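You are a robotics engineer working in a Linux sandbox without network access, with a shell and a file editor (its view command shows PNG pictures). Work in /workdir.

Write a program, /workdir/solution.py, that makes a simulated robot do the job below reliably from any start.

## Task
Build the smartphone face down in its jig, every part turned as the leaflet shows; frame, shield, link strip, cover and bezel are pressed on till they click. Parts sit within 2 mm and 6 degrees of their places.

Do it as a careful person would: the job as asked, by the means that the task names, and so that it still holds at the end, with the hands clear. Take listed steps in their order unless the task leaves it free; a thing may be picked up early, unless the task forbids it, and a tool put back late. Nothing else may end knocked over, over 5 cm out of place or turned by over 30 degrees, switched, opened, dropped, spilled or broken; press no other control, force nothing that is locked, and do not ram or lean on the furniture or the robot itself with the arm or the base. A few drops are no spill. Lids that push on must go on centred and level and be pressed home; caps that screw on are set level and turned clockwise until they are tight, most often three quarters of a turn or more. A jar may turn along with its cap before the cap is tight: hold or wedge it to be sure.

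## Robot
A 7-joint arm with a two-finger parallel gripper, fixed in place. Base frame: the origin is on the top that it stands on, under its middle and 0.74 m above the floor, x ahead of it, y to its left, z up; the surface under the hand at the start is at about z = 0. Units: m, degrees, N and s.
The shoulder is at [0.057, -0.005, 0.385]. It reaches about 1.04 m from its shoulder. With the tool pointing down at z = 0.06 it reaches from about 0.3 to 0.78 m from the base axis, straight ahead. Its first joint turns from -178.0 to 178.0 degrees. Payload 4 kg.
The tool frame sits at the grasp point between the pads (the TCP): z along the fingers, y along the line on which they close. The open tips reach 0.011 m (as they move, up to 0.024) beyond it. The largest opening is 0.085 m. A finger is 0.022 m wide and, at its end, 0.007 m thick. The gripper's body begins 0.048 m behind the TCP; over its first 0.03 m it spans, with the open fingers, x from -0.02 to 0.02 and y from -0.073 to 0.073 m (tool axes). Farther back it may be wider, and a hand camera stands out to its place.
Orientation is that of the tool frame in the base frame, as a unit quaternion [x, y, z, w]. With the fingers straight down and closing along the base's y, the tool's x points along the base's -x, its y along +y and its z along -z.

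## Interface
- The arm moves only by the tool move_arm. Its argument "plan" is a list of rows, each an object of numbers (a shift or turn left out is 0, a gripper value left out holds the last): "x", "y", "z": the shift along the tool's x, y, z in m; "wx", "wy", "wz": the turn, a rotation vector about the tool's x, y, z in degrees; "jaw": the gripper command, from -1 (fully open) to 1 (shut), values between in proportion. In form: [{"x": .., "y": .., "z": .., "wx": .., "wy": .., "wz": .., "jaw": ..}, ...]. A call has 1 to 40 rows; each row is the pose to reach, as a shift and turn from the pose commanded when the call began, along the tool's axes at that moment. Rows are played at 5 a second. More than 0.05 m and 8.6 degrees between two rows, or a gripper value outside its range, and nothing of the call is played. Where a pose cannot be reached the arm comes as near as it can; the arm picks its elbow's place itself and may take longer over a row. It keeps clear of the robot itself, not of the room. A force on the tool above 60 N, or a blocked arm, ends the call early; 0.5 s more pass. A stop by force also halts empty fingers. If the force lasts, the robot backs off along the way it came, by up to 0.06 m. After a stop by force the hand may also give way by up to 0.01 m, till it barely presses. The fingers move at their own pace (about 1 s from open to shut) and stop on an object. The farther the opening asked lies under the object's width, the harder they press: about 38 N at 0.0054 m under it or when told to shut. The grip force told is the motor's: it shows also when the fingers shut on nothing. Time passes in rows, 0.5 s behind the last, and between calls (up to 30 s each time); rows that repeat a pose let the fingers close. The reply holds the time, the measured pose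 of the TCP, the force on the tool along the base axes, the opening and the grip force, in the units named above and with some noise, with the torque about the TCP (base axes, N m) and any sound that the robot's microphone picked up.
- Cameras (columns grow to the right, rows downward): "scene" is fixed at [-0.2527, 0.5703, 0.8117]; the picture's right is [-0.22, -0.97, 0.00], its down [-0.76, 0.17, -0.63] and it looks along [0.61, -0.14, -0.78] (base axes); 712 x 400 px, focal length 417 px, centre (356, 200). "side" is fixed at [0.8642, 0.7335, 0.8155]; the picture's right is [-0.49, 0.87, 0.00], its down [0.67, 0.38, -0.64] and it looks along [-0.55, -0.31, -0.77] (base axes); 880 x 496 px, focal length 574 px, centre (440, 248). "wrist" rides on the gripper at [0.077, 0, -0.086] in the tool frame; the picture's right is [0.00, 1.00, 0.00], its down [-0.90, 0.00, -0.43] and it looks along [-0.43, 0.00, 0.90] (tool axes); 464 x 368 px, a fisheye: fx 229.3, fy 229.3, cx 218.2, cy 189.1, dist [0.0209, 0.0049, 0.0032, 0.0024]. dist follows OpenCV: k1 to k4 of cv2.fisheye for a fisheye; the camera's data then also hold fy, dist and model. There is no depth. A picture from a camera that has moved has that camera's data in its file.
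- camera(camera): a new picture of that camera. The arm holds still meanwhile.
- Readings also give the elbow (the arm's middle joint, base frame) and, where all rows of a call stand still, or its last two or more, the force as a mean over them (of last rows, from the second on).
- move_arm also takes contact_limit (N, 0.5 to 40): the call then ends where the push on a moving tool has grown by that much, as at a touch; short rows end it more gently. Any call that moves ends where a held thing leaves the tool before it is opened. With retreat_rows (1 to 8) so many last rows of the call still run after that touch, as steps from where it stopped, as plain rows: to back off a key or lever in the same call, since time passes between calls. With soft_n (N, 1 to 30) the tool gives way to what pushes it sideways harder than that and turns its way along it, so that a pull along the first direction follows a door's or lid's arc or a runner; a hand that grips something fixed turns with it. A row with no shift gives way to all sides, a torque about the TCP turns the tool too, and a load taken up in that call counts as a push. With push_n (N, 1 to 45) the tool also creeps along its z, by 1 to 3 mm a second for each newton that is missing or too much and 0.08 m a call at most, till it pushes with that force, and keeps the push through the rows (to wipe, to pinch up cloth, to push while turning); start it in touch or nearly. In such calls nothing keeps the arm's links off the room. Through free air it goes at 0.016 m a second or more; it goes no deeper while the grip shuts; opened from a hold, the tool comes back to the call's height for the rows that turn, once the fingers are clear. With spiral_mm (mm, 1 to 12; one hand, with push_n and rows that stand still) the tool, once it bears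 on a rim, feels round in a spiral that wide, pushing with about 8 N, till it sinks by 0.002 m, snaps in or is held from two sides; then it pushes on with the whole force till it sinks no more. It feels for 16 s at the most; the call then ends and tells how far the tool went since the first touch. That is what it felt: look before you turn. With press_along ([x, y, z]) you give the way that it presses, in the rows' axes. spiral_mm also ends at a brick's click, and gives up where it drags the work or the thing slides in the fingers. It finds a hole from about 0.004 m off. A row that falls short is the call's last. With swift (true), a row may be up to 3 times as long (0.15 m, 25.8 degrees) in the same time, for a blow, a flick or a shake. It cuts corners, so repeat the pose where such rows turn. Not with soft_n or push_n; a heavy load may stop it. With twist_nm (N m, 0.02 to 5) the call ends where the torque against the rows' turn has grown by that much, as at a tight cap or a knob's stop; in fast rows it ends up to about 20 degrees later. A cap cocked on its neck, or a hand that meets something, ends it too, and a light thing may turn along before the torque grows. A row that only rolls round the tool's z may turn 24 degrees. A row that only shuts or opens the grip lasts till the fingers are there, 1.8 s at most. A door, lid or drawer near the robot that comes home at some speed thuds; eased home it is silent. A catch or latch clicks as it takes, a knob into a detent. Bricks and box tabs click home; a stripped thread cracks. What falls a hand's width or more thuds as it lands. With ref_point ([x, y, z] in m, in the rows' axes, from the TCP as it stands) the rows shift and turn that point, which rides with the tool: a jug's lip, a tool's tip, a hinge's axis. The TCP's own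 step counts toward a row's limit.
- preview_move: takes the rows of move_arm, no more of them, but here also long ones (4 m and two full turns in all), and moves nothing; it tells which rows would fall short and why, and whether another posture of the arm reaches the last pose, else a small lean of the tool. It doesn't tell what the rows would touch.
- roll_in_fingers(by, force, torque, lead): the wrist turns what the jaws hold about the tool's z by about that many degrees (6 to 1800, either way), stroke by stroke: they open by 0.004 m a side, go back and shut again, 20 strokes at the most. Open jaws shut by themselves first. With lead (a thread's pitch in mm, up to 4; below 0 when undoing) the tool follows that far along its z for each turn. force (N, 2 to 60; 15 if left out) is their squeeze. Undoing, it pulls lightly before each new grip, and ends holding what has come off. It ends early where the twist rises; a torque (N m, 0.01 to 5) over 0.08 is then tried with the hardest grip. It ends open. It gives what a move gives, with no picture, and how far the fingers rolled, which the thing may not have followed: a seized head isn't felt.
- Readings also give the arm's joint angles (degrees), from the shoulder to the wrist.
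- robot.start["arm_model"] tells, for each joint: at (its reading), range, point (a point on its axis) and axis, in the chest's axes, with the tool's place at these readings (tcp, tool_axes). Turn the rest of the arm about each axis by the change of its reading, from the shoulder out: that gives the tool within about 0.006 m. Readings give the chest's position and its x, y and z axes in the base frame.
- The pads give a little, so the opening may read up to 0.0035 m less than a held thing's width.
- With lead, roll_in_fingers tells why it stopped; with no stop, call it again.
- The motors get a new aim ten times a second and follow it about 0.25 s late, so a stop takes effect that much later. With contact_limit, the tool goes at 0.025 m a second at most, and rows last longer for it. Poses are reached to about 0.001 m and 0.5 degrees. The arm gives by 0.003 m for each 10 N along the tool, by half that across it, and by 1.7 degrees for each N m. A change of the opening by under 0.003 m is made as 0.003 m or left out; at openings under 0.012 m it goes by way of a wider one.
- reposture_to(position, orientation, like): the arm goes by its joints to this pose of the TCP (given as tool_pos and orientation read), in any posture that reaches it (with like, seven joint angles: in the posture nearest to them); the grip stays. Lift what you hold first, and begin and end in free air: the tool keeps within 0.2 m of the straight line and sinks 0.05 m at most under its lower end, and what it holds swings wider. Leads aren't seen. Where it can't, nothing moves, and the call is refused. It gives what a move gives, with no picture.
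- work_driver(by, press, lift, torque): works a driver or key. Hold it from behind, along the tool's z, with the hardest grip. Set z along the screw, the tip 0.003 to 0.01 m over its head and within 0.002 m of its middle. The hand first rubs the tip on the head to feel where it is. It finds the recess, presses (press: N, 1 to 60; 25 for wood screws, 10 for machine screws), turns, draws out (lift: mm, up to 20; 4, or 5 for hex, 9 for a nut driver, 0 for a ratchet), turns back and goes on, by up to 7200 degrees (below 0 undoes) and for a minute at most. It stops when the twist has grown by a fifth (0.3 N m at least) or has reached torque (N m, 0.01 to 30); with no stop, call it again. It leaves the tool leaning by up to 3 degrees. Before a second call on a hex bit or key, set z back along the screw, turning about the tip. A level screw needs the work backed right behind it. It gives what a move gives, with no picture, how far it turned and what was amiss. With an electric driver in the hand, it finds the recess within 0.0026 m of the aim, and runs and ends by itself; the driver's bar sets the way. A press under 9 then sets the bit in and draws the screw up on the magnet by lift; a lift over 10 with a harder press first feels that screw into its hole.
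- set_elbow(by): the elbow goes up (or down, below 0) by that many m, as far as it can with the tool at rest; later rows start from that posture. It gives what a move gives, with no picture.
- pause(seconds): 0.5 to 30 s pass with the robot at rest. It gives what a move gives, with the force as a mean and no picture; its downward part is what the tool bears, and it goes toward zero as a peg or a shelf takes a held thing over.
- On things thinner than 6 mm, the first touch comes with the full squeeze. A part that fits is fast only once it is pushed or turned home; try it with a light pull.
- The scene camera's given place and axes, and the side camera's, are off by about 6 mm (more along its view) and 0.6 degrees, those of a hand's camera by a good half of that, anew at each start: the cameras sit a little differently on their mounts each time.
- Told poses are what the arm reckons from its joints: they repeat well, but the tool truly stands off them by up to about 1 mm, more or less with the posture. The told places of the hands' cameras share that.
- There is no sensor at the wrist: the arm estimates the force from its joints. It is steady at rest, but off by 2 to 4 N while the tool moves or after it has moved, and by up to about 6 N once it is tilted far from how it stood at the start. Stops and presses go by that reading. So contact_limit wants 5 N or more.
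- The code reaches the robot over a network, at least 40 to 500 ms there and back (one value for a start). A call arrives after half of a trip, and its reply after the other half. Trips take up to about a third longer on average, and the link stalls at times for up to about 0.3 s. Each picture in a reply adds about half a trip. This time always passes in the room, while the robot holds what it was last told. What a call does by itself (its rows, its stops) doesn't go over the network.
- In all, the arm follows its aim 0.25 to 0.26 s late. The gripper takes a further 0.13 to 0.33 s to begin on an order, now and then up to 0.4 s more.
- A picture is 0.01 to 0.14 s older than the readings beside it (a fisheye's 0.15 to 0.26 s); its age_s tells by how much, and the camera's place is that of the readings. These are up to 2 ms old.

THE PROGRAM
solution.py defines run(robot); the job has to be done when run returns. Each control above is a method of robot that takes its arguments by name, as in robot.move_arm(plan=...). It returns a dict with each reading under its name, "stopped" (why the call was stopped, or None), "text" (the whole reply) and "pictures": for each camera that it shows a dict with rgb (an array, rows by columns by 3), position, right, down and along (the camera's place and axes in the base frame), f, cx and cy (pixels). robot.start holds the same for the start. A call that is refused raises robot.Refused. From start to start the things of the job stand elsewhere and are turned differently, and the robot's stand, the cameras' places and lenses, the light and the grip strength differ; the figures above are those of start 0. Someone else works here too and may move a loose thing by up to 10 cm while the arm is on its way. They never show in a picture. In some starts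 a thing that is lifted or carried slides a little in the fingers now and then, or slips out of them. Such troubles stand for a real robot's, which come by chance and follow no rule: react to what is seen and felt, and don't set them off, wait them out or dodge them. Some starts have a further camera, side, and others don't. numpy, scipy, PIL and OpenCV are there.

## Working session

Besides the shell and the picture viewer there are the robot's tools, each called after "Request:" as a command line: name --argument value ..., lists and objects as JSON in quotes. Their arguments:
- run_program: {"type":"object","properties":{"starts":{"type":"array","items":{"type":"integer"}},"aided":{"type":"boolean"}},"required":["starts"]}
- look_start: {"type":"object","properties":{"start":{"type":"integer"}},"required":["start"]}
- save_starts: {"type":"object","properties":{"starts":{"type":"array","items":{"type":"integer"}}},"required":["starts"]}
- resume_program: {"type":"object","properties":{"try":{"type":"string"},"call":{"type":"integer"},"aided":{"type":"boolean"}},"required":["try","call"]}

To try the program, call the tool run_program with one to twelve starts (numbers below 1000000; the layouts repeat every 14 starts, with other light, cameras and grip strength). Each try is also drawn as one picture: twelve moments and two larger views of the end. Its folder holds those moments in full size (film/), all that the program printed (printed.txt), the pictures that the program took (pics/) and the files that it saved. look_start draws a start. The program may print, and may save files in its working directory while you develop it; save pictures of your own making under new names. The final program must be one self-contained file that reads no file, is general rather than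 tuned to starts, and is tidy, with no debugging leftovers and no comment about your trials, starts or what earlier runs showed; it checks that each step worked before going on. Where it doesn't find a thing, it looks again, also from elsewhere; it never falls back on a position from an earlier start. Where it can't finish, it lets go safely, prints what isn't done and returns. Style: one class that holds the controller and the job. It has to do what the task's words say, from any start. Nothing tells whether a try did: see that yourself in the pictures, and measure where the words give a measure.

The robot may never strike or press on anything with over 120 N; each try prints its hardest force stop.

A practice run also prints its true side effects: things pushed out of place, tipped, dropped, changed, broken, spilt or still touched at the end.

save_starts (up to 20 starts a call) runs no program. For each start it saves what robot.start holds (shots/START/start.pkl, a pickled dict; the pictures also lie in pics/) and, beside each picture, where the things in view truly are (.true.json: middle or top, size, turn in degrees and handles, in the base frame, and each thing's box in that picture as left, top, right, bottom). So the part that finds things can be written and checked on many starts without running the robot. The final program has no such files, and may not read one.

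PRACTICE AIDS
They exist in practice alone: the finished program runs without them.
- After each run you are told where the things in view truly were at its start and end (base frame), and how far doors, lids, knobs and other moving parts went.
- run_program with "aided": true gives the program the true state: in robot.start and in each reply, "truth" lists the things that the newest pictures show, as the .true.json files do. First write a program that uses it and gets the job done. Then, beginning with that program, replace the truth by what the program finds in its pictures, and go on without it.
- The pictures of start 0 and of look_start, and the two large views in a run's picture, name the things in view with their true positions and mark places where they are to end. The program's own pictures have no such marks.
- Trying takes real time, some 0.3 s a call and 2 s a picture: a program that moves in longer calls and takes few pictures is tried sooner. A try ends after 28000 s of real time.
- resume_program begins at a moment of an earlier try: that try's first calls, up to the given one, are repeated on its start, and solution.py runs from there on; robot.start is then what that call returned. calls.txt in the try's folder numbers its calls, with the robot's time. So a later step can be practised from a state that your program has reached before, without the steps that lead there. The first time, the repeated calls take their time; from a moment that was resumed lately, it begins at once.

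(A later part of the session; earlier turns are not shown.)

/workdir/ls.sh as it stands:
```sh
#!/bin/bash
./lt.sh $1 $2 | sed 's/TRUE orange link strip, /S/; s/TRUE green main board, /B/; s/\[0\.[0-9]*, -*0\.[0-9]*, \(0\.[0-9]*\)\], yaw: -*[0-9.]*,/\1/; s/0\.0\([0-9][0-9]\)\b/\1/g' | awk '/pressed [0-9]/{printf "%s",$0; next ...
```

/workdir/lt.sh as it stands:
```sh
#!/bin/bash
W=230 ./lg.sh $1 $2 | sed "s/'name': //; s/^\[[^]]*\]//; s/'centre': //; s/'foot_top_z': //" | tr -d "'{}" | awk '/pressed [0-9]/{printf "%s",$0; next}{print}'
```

Request:
run_program --starts '[0,12,4,14,26]' --aided true

```text
start 0: the program ran to its end; ended at 178 s after 153 calls; force stops 0; side effects: sp shield is still touched; picture: runs/030_start0/film.png
truly, at the start (base frame, m): display panel middle [0.196, 0.511, 0.007], turned -97.0 degrees; black loudspeaker middle [0.11, 0.375, 0.014], turned 180.0 degrees; blue charging board middle [0.056, 0.375, 0.013], turned 180.0 degrees; vibration motor middle [0.06, 0.437, 0.014], turned 180.0 degrees; green main board middle [0.105, 0.313, 0.014], turned 180.0 degrees; white earpiece middle [0.208, 0.437, 0.014], turned 180.0 degrees; gold camera middle [0.158, 0.437, 0.014], turned 180.0 degrees; silver camera middle [0.11, 0.437, 0.015], turned 180.0 degrees; flat phone battery middle [0.395, 0.505, 0.002], turned -87.0 degrees; phone frame middle [0.586, 0.417, 0.014], turned 108.0 degrees; copper shield middle [0.032, 0.313, 0.012], turned 180.0 degrees; orange link strip middle [-0.008, 0.403, 0.012], turned 180.0 degrees; teal phone cover middle [0.668, 0.354, 0.009], turned -176.0 degrees; camera bezel middle [0.18, 0.389, 0.013], turned 180.0 degrees; smartphone leaflet middle [0.384, 0.065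, 0.133], turned -166.0 degrees; blue parts tray middle [0.576, 0.348, 0.006], turned -176.0 degrees
truly, at the end (base frame, m): display panel middle [0.196, 0.511, 0.007], turned -97.0 degrees; black loudspeaker middle [0.34, 0.355, 0.023], turned -180.0 degrees; blue charging board middle [0.056, 0.375, 0.013], turned 180.0 degrees; vibration motor middle [0.06, 0.437, 0.014], turned 180.0 degrees; green main board middle [0.105, 0.313, 0.014], turned 180.0 degrees; white earpiece middle [0.208, 0.437, 0.014], turned 180.0 degrees; gold camera middle [0.158, 0.437, 0.014], turned 180.0 degrees; silver camera middle [0.11, 0.437, 0.015], turned 180.0 degrees; flat phone battery middle [0.395, 0.505, 0.002], turned -87.0 degrees; phone frame middle [0.586, 0.417, 0.014], turned 108.0 degrees; copper shield middle [0.032, 0.313, 0.051], turned -180.0 degrees; orange link strip middle [-0.008, 0.403, 0.012], turned 180.0 degrees; teal phone cover middle [0.668, 0.354, 0.009], turned -176.0 degrees; camera bezel middle [0.18, 0.389, 0.013], turned 180.0 degrees; blue parts tray middle [0.1, 0.375, 0.007], turned 180.0 degrees; phone jig middle [0.34, 0.355, 0.013], turned -180.0 degrees
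Traceback (most recent call last):
  File "solution.py", line 1138, in run
    b.log('=====',n); b.install(n)
                      ~~~~~~~~~^^^
  File "solution.py", line 1034, in install
    self.take(name, plan, views)
    ~~~~~~~~~^^^^^^^^^^^^^^^^^^^
  File "solution.py", line 928, in take
    self.glide(self.lifted(self.aim), step=.01)
    ~~~~~~~~~~^^^^^^^^^^^^^^^^^^^^^^^^^^^^^^^^^
  File "solution.py", line 567, in glide
    self.follow([self.aim @ self.pose(shift * share, turn * share) for share in shares], **options)
    ~~~~~~~~~~~^^^^^^^^^^^^^^^^^^^^^^^^^^^^^^^^^^^^^^^^^^^^^^^^^^^^^^^^^^^^^^^^^^^^^^^^^^^^^^^^^^^^
  File "solution.py", line 556, in follow
    self.command('move_arm', plan=rows, **options)
    ~~~~~~~~~~~~^^^^^^^^^^^^^^^^^^^^^^^^^^^^^^^^^^
  File "solution.py", line 1061, in command
    try: super().command(control, **k)
         ~~~~~~~~~~~~~~~^^^^^^^^^^^^^^
  File "solution.py", line 550, in command
    raise Trouble(f'the {name} slipped out of the fingers')
<run_path>.Trouble: the shield slipped out of the fingers

start 12: the program ran to its end; ended at 358 s after 238 calls; force stops 0; side effects: none; picture: runs/030_start12/film.png
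truly, at the start (base frame, m): display panel middle [0.629, 0.308, 0.013], turned 178.0 degrees; black loudspeaker middle [0.251, 0.324, 0.014], turned 178.0 degrees; blue charging board middle [0.197, 0.326, 0.013], turned 178.0 degrees; vibration motor middle [0.203, 0.388, 0.014], turned 178.0 degrees; green main board middle [0.244, 0.262, 0.014], turned 178.0 degrees; white earpiece middle [0.351, 0.383, 0.014], turned 178.0 degrees; gold camera middle [0.301, 0.384, 0.014], turned 178.0 degrees; silver camera middle [0.253, 0.386, 0.015], turned 178.0 degrees; flat phone battery middle [0.579, 0.466, 0.002], turned -73.0 degrees; phone frame middle [0.727, 0.363, 0.013], turned 129.0 degrees; copper shield middle [0.171, 0.264, 0.012], turned 178.0 degrees; orange link strip middle [0.134, 0.356, 0.012], turned 178.0 degrees; teal phone cover middle [0.814, 0.299, 0.009], turned 177.0 degrees; camera bezel middle [0.322, 0.336, 0.013], turned 178.0 degrees; blue parts tray middle [0.241, 0.324, 0.007], turned 178.0 degrees; phone jig middle [0.49, 0.305, 0.013], turned 180.0 degrees
truly, at the end (base frame, m): display panel middle [0.629, 0.308, 0.013], turned 178.0 degrees; black loudspeaker middle [0.251, 0.324, 0.014], turned 178.0 degrees; blue charging board middle [0.197, 0.326, 0.013], turned 178.0 degrees; vibration motor middle [0.203, 0.388, 0.014], turned 178.0 degrees; green main board middle [0.483, 0.273, 0.023], turned -179.0 degrees; white earpiece middle [0.351, 0.383, 0.014], turned 178.0 degrees; gold camera middle [0.301, 0.384, 0.014], turned 178.0 degrees; silver camera middle [0.253, 0.386, 0.015], turned 178.0 degrees; flat phone battery middle [0.579, 0.466, 0.002], turned -73.0 degrees; phone frame middle [0.727, 0.363, 0.013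], turned 129.0 degrees; copper shield middle [0.498, 0.273, 0.026], turned -179.0 degrees; orange link strip middle [0.481, 0.315, 0.026], turned -178.0 degrees; teal phone cover middle [0.814, 0.299, 0.009], turned 177.0 degrees; camera bezel middle [0.321, 0.336, 0.013], turned 178.0 degrees; phone jig middle [0.49, 0.305, 0.013], turned -180.0 degrees; smartphone leaflet middle [0.426, 0.054, 0.133], turned 173.0 degrees

start 4: the program ran to its end; ended at 328 s after 250 calls; force stops 0; side effects: none; picture: runs/030_start4/film.png
truly, at the start (base frame, m): display panel middle [0.765, -0.184, 0.009], turned -54.0 degrees; black loudspeaker middle [0.414, 0.046, 0.014], turned 135.0 degrees; blue charging board middle [0.375, 0.084, 0.013], turned 135.0 degrees; vibration motor middle [0.422, 0.125, 0.014], turned 135.0 degrees; green main board middle [0.366, 0.006, 0.014], turned 135.0 degrees; white earpiece middle [0.527, 0.021, 0.014], turned 135.0 degrees; gold camera middle [0.491, 0.056, 0.014], turned 135.0 degrees; silver camera middle [0.457, 0.09, 0.015], turned 135.0 degrees; flat phone battery middle [0.579, 0.072, 0.008], turned -175.0 degrees; phone frame middle [0.726, -0.366, 0.013], turned 101.0 degrees; copper shield middle [0.315, 0.057, 0.012], turned 135.0 degrees; orange link strip middle [0.35, 0.149, 0.012], turned 135.0 degrees; teal phone cover middle [0.809, -0.419, 0.009], turned 134.0 degrees; camera bezel middle [0.473, 0.006, 0.013], turned 135.0 degrees; phone jig middle [0.562, -0.131, 0.013], turned 135.0 degrees; smartphone leaflet middle [0.332, -0.275, 0.133], turned 143.0 degrees
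truly, at the end (base frame, m): display panel middle [0.765, -0.184, 0.009], turned -54.0 degrees; black loudspeaker middle [0.414, 0.046, 0.014], turned 135.0 degrees; blue charging board middle [0.376, 0.084, 0.013], turned 135.0 degrees; vibration motor middle [0.422, 0.125, 0.014], turned 135.0 degrees; green main board middle [0.53, -0.148, 0.023], turned 135.0 degrees; white earpiece middle [0.527, 0.02, 0.014], turned 135.0 degrees; gold camera middle [0.491, 0.056, 0.014], turned 135.0 degrees; silver camera middle [0.458, 0.09, 0.015], turned 135.0 degrees; flat phone battery middle [0.579, 0.072, 0.008], turned -175.0 degrees; phone frame middle [0.726, -0.366, 0.013], turned 101.0 degrees; copper shield middle [0.541, -0.159, 0.026], turned 136.0 degrees; orange link strip middle [0.559, -0.117, 0.026], turned 135.0 degrees; teal phone cover middle [0.809, -0.419, 0.009], turned 134.0 degrees; camera bezel middle [0.473, 0.006, 0.013], turned 135.0 degrees; phone jig middle [0.562, -0.131, 0.013], turned 135.0 degrees; blue parts tray middle [0.407, 0.053, 0.007], turned 135.0 degrees

start 14: the program ran to its end; ended at 243 s after 143 calls; force stops 0; side effects: none; picture: runs/030_start14/film.png
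truly, at the start (base frame, m): display panel middle [0.196, 0.511, 0.007], turned -97.0 degrees; black loudspeaker middle [0.11, 0.375, 0.014], turned 180.0 degrees; blue charging board middle [0.056, 0.375, 0.013], turned 180.0 degrees; vibration motor middle [0.06, 0.437, 0.014], turned 180.0 degrees; green main board middle [0.105, 0.313, 0.014], turned 180.0 degrees; white earpiece middle [0.208, 0.437, 0.014], turned 180.0 degrees; gold camera middle [0.158, 0.437, 0.014], turned 180.0 degrees; silver camera middle [0.11, 0.437, 0.015], turned 180.0 degrees; flat phone battery middle [0.395, 0.505, 0.002], turned -87.0 degrees; phone frame middle [0.586, 0.417, 0.014], turned 108.0 degrees; copper shield middle [0.032, 0.313, 0.012], turned 180.0 degrees; orange link strip middle [-0.008, 0.403, 0.012], turned 180.0 degrees; teal phone cover middle [0.668, 0.354, 0.009], turned -176.0 degrees; camera bezel middle [0.18, 0.389, 0.013], turned 180.0 degrees; phone jig middle [0.34, 0.355, 0.013], turned 180.0 degrees; blue parts tray middle [0.576, 0.348, 0.006], turned -176.0 degrees
truly, at the end (base frame, m): display panel middle [0.196, 0.511, 0.007], turned -97.0 degrees; black loudspeaker middle [0.11, 0.375, 0.014], turned 180.0 degrees; blue charging board middle [0.056, 0.375, 0.013], turned 180.0 degrees; vibration motor middle [0.06, 0.437, 0.014], turned 180.0 degrees; green main board middle [0.34, 0.326, 0.023], turned -180.0 degrees; white earpiece middle [0.208, 0.437, 0.014], turned 180.0 degrees; gold camera middle [0.158, 0.437, 0.014], turned 180.0 degrees; silver camera middle [0.11, 0.437, 0.015], turned 180.0 degrees; flat phone battery middle [0.395, 0.505, 0.002], turned -87.0 degrees; phone frame middle [0.586, 0.417, 0.014], turned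 108.0 degrees; copper shield middle [0.095, 0.322, 0.021], turned -115.0 degrees; orange link strip middle [-0.008, 0.403, 0.012], turned 180.0 degrees; teal phone cover middle [0.668, 0.354, 0.009], turned -176.0 degrees; camera bezel middle [0.18, 0.389, 0.013], turned 180.0 degrees; blue parts tray middle [0.1, 0.375, 0.007], turned 180.0 degrees; phone jig middle [0.34, 0.355, 0.013], turned 180.0 degrees
Traceback (most recent call last):
  File "solution.py", line 1138, in run
    b.log('=====',n); b.install(n)
                      ~~~~~~~~~^^^
  File "solution.py", line 1034, in install
    self.take(name, plan, views)
    ~~~~~~~~~^^^^^^^^^^^^^^^^^^^
  File "solution.py", line 928, in take
    self.glide(self.lifted(self.aim), step=.01)
    ~~~~~~~~~~^^^^^^^^^^^^^^^^^^^^^^^^^^^^^^^^^
  File "solution.py", line 567, in glide
    self.follow([self.aim @ self.pose(shift * share, turn * share) for share in shares], **options)
    ~~~~~~~~~~~^^^^^^^^^^^^^^^^^^^^^^^^^^^^^^^^^^^^^^^^^^^^^^^^^^^^^^^^^^^^^^^^^^^^^^^^^^^^^^^^^^^^
  File "solution.py", line 556, in follow
    self.command('move_arm', plan=rows, **options)
    ~~~~~~~~~~~~^^^^^^^^^^^^^^^^^^^^^^^^^^^^^^^^^^
  File "solution.py", line 1061, in command
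    try: super().command(control, **k)
         ~~~~~~~~~~~~~~~^^^^^^^^^^^^^^
  File "solution.py", line 550, in command
    raise Trouble(f'the {name} slipped out of the fingers')
<run_path>.Trouble: the shield slipped out of the fingers

start 26: the program ran to its end; ended at 441 s after 266 calls; force stops 0; side effects: none; picture: runs/030_start26/film.png
truly, at the start (base frame, m): display panel middle [0.629, 0.308, 0.013], turned 178.0 degrees; black loudspeaker middle [0.251, 0.324, 0.014], turned 178.0 degrees; blue charging board middle [0.197, 0.326, 0.013], turned 178.0 degrees; vibration motor middle [0.203, 0.388, 0.014], turned 178.0 degrees; green main board middle [0.244, 0.262, 0.014], turned 178.0 degrees; white earpiece middle [0.351, 0.383, 0.014], turned 178.0 degrees; gold camera middle [0.301, 0.384, 0.014], turned 178.0 degrees; silver camera middle [0.253, 0.386, 0.015], turned 178.0 degrees; flat phone battery middle [0.579, 0.466, 0.002], turned -73.0 degrees; phone frame middle [0.727, 0.363, 0.013], turned 129.0 degrees; copper shield middle [0.171, 0.264, 0.012], turned 178.0 degrees; orange link strip middle [0.134, 0.356, 0.012], turned 178.0 degrees; teal phone cover middle [0.814, 0.299, 0.009], turned 177.0 degrees; camera bezel middle [0.322, 0.336, 0.013], turned 178.0 degrees; smartphone leaflet middle [0.426, 0.054, 0.133], turned 173.0 degrees
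truly, at the end (base frame, m): display panel middle [0.629, 0.308, 0.013], turned 178.0 degrees; black loudspeaker middle [0.491, 0.305, 0.023], turned 180.0 degrees; blue charging board middle [0.195, 0.319, 0.013], turned 178.0 degrees; vibration motor middle [0.201, 0.381, 0.014], turned 178.0 degrees; green main board middle [0.243, 0.263, 0.014], turned 178.0 degrees; white earpiece middle [0.348, 0.376, 0.014], turned 178.0 degrees; gold camera middle [0.299, 0.378, 0.014], turned 178.0 degrees; silver camera middle [0.251, 0.379, 0.015], turned 178.0 degrees; flat phone battery middle [0.579, 0.466, 0.002], turned -73.0 degrees; phone frame middle [0.727, 0.363, 0.013], turned 129.0 degrees; copper shield middle [0.258, 0.263, 0.017], turned 178.0 degrees; orange link strip middle [0.243, 0.306, 0.014], turned 178.0 degrees; teal phone cover middle [0.814, 0.299, 0.009], turned 177.0 degrees; camera bezel middle [0.319, 0.329, 0.013], turned 178.0 degrees; blue parts tray middle [0.239, 0.317, 0.007], turned 178.0 degrees; phone jig middle [0.49, 0.305, 0.013], turned -180.0 degrees
```

```bash
cd /workdir; for s in 0 12 4 14 26; do echo "#### $s"; ./ls.sh 30 $s | sed -n '/=====.*link/,$p' | grep -v 'RATING\|at grip\|closed\|above\|PLAN' | sed 's/pressed//; s/tilt: /t/g' ; done
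```

```text
#### 0
#### 12
 ===== link strip
 down [0.11, -0.23, -0.69] [-0.0, -0.1, 0.0] [-0.91 -0.23 2.15]
 CHECK link strip [0.07, 0.58, 0.75] [0.4, 0.3, -0.2] 0.9564991959005098 0.6345603135441567
 TWO (-10, 6, -3, -41, 50, 0)
  0 roll 0.2 [-0.2 -0.3 0.1] 40.5 0.1 [ 1. 1. -0.] M -0.09 0 B23 t0, [0.02, 26] S27 t0, [26, 28]
  2 roll 0.1 [-0.5 -0.5 -0.1] 40.5 0.9 [2. 2. 3.] M -0.15 0 B23 t0, [0.02, 26] S27 t0, [26, 28]
  4 roll 0.1 [-1. -0.6 -0.3] 40.5 1.3 [2. 1. 6.] M -0.19 0 B23 t0, [0.02, 26] S27 t0, [26, 28]
  6 roll 0.1 [-1.3 -0.6 -0.4] 40.8 1.0 [2. 1. 8.] M -0.21 0 B23 t0, [0.02, 26] S27 t0, [26, 28]
  8 roll 0.1 [-1.5 -0.8 -0.6] 40.8 2.0 [ 1. 2. 11.] M -0.24 0 B23 t0, [0.02, 26] S27 t0, [25, 28]
  10 roll 0.1 [-1.3 -0.8 -1.1] 41.1 2.8 [ 1. 1. 14.] M -0.28 0 B23 t1, [19, 26] S26 t0, [25, 28]
  12 roll 0.2 [-1.3 -0.7 -1.3] 41.5 3.9 [ 1. 1. 17.] M -0.26 0 B23 t1, [19, 26] S26 t0, [25, 28]
  14 roll 0.0 [-1.3 -1.1 -1.4] 41.5 5.0 [ 2. 2. 21.] M -0.33 0 B23 t1, [19, 26] S26 t0, [25, 27]
  16 roll 0.3 [-1.3 -1.2 -1.7] 42.2 7.0 [ 1. 1. 23.] M -0.31 0 B23 t1, [19, 26] S26 t1, [25, 27]
  18 roll 0.3 [-1.4 -1.3 -1.7] 42.5 6.7 [ 1. 2. 25.] M -0.34 0 B23 t1, [19, 26] S26 t1, [25, 27]
  20 roll 0.4 [-1.5 -1.2 -1.9] 42.8 9.1 [ 2. 1. 28.] M -0.29 0 B23 t1, [19, 26] S26 t1, [25, 27]
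  22 roll 0.4 [-1.7 -1.2 -2.1] 43.2 10.1 [ 2. 1. 32.] M -0.3 0 B23 t1, [19, 26] S26 t1, [24, 27]
  24 roll 0.2 [-1.7 -1. -2.3] 43.5 12.1 [ 0. 1. 34.] M -0.26 0 B23 t1, [19, 26] S26 t1, [24, 27]
  26 roll 0.2 [-1.8 -1.2 -2.5] 43.9 13.0 [ 2. 2. 38.] M -0.24 0 B23 t1, [19, 26] S25 t1, [24, 27]
 ! move_arm None [heard: snap]
  28 roll 0.3 [-1.9 -0.3 -3.2] 44.9 15.3 [ 0. 1. 38.] M -0.25 1 B23 t1, [19, 26] S25 t1, [23, 26]
 B23 t0, [0.02, 26]
 S26 t0, [25, 27]
 CHECK link strip [0.35, 1.67, 0.39] [-0.2, -1.4, -0.7] 0.3124129409860619 0.2235159288138395
#### 4
 ===== link strip
 down [-0.1, -0.07, -0.43] [-0.0, 0.3, 0.1] [ 0.48 1.26 -2.28]
 CHECK link strip [-0.23, 0.59, 0.6] [-0.7, 0.8, 0.2] 0.957465430217596 0.6059917946271038
 TWO (-10, 6, -3, -35, 50, 0)
  0 roll 0.1 [-0.2 -0.1 0.2] 34.9 0.1 [-1. 1. 1.] M 0.13 0 B23 t0, [0.02, 26] S27 t0, [26, 28]
  2 roll 0.1 [-0.3 -0.4 -0.2] 34.9 0.3 [-1. 1. 3.] M -0.06 0 B23 t0, [0.02, 26] S27 t2, [25, 0.03]
  4 roll 0.1 [-0.9 -0.4 -0.3] 34.9 0.6 [-0. 0. 7.] M -0.1 0 B23 t0, [0.02, 26] S27 t2, [25, 0.03]
  6 roll -0.0 [-1.4 -0.3 -0.6] 35.3 1.4 [-0. 1. 10.] M -0.14 0 B23 t0, [0.02, 26] S27 t2, [24, 29]
  8 roll 0.0 [-1.6 -0.4 -0.7] 35.3 1.6 [-1. 1. 12.] M -0.16 0 B23 t0, [0.02, 26] S27 t2, [24, 29]
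  10 roll -0.0 [-1.6 -0.7 -0.9] 35.6 2.0 [-1. 1. 15.] M -0.18 0 B23 t0, [0.02, 26] S27 t2, [24, 29]
  12 roll 0.1 [-1.7 -0.6 -1.3] 36.0 3.8 [-1. 1. 18.] M -0.18 0 B23 t0, [19, 26] S26 t1, [24, 29]
  14 roll 0.1 [-1.9 -0.7 -1.5] 36.4 5.2 [-0. 1. 22.] M -0.2 0 B23 t1, [19, 26] S26 t1, [24, 28]
  16 roll 0.2 [-1.7 -0.9 -1.4] 36.7 5.8 [-2. 1. 24.] M -0.17 0 B23 t1, [19, 26] S26 t1, [24, 28]
  18 roll 0.2 [-1.6 -0.8 -1.5] 37.1 6.1 [-2. 1. 26.] M -0.17 0 B23 t1, [19, 26] S26 t1, [24, 28]
  20 roll 0.0 [-1.4 -1.1 -1.7] 37.4 7.3 [-2. 2. 30.] M -0.04 0 B23 t1, [19, 26] S26 t1, [24, 28]
  22 roll 0.1 [-1.3 -1.1 -1.9] 38.2 8.5 [-2. 2. 33.] M -0.02 0 B23 t1, [19, 26] S26 t1, [24, 28]
  24 roll 0.2 [-1.4 -0.8 -2.1] 38.9 10.1 [-1. 1. 36.] M 0.02 0 B23 t1, [19, 26] S26 t1, [24, 27]
  26 roll 0.3 [-1.5 -0.9 -2.4] 39.2 11.6 [-1. 2. 39.] M 0.02 0 B23 t1, [19, 26] S26 t1, [24, 27]
  28 roll 0.3 [-1.5 -1. -2.5] 39.6 12.0 [-1. 2. 41.] M 0.03 0 B23 t1, [19, 26] S25 t1, [24, 27]
 ! move_arm None [heard: snap]
  30 roll 0.5 [-1.4 -0.3 -2.8] 40.7 14.7 [-0. 1. 44.] M 0.05 1 B23 t1, [0.02, 27] S25 t1, [24, 27]
 B23 t0, [0.02, 26]
 S26 t0, [25, 27]
 CHECK link strip [0.73, 0.51, 1.85] [-3.7, 3.6, -1.0] 0.2950334825332523 0.14956210428591338
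#### 14
#### 26
 ===== link strip
 down [0.07, -0.4, 0.44] [-0.0, -0.1, 0.1] [0.3 0.74 3.26]
 CHECK link strip [-0.19, 0.51, 1.15] [0.4, 1.2, 0.5] 0.9476547828119528 0.7635972853230351
 TWO (-10, 7, -3, -35, 50, 1)
  0 roll 1.2 [-0.1 0.1 0. ] 35.5 1.0 [-0. -1. 1.] M 0.01 0 B14 t0, [11, 17] S18 t0, [17, 0.02]
  2 roll 1.0 [-0.3 0.1 -0.3] 35.8 0.2 [ 0. -0. 5.] M -0.07 0 B14 t1, [11, 17] S19 t1, [17, 0.02]
  4 roll 1.0 [-0.4 0.1 -0.6] 35.8 1.0 [-0. -1. 8.] M -0.09 0 B14 t1, [0.01, 17] S18 t3, [15, 21]
  6 roll 0.9 [-0.4 -0.2 -1.1] 36.5 2.6 [-1. -0. 13.] M -0.23 0 B14 t0, [0.01, 17] S18 t2, [15, 21]
  8 roll 0.8 [-0.2 -0.4 -1.2] 36.8 3.9 [-1. 0. 17.] M -0.29 0 B14 t0, [0.01, 17] S18 t2, [15, 0.02]
  10 roll 0.8 [-0.4 -0.1 -1.6] 37.1 4.8 [ 0. 1. 22.] M -0.29 0 B14 t0, [0.01, 17] S18 t2, [15, 0.02]
  12 roll 0.8 [-0.6 -0.3 -2. ] 37.8 6.9 [-1. 1. 25.] M -0.31 0 B14 t1, [0.01, 17] S17 t1, [15, 19]
  14 roll 1.1 [-0.8 -0.2 -2.7] 38.4 10.0 [-1. 1. 30.] M -0.23 0 B14 t2, [0.01, 17] S16 t0, [15, 18]
  16 roll 1.1 [-1.1 1.1 -4.7] 39.7 12.5 [-2. 3. 31.] M -0.13 0 B14 t6, [09, 18] S13 t4, [0.01, 17]
  18 roll 1.6 [-0.5 -1.5 -5. ] 39.7 11.7 [-2. 2. 31.] M 0.06 0 B13 t6, [09, 18] S13 t4, [09, 17]
  20 roll 2.3 [-0.2 -3.2 -5.9] 39.0 9.9 [-1. 1. 35.] M 0.37 0 B13 t6, [09, 18] S13 t4, [09, 17]
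  22 roll 2.8 [-0.1 -4.2 -6.6] 39.7 10.9 [-0. -1. 39.] M 0.55 0 B13 t8, [08, 18] S13 t4, [09, 16]
  24 roll 3.1 [-0.2 -6.7 -8.6] 39.7 8.0 [ 0. -6. 36.] M 0.59 0 B12 t27, [03, 21] S12 t1, [11, 14]
  26 roll 3.4 [-0.2 -7.7 -9.1] 40.0 9.6 [ 1. -8. 39.] M 0.7 0 B12 t27, [03, 21] S12 t1, [11, 14]
 B14 t7, [0.01, 19]
 S14 t4, [09, 18]
 CHECK link strip [2.61, -1.02, -0.83] [0.2, -0.2, 1.2] 0.3086756356118673 0.7754155896774269
```

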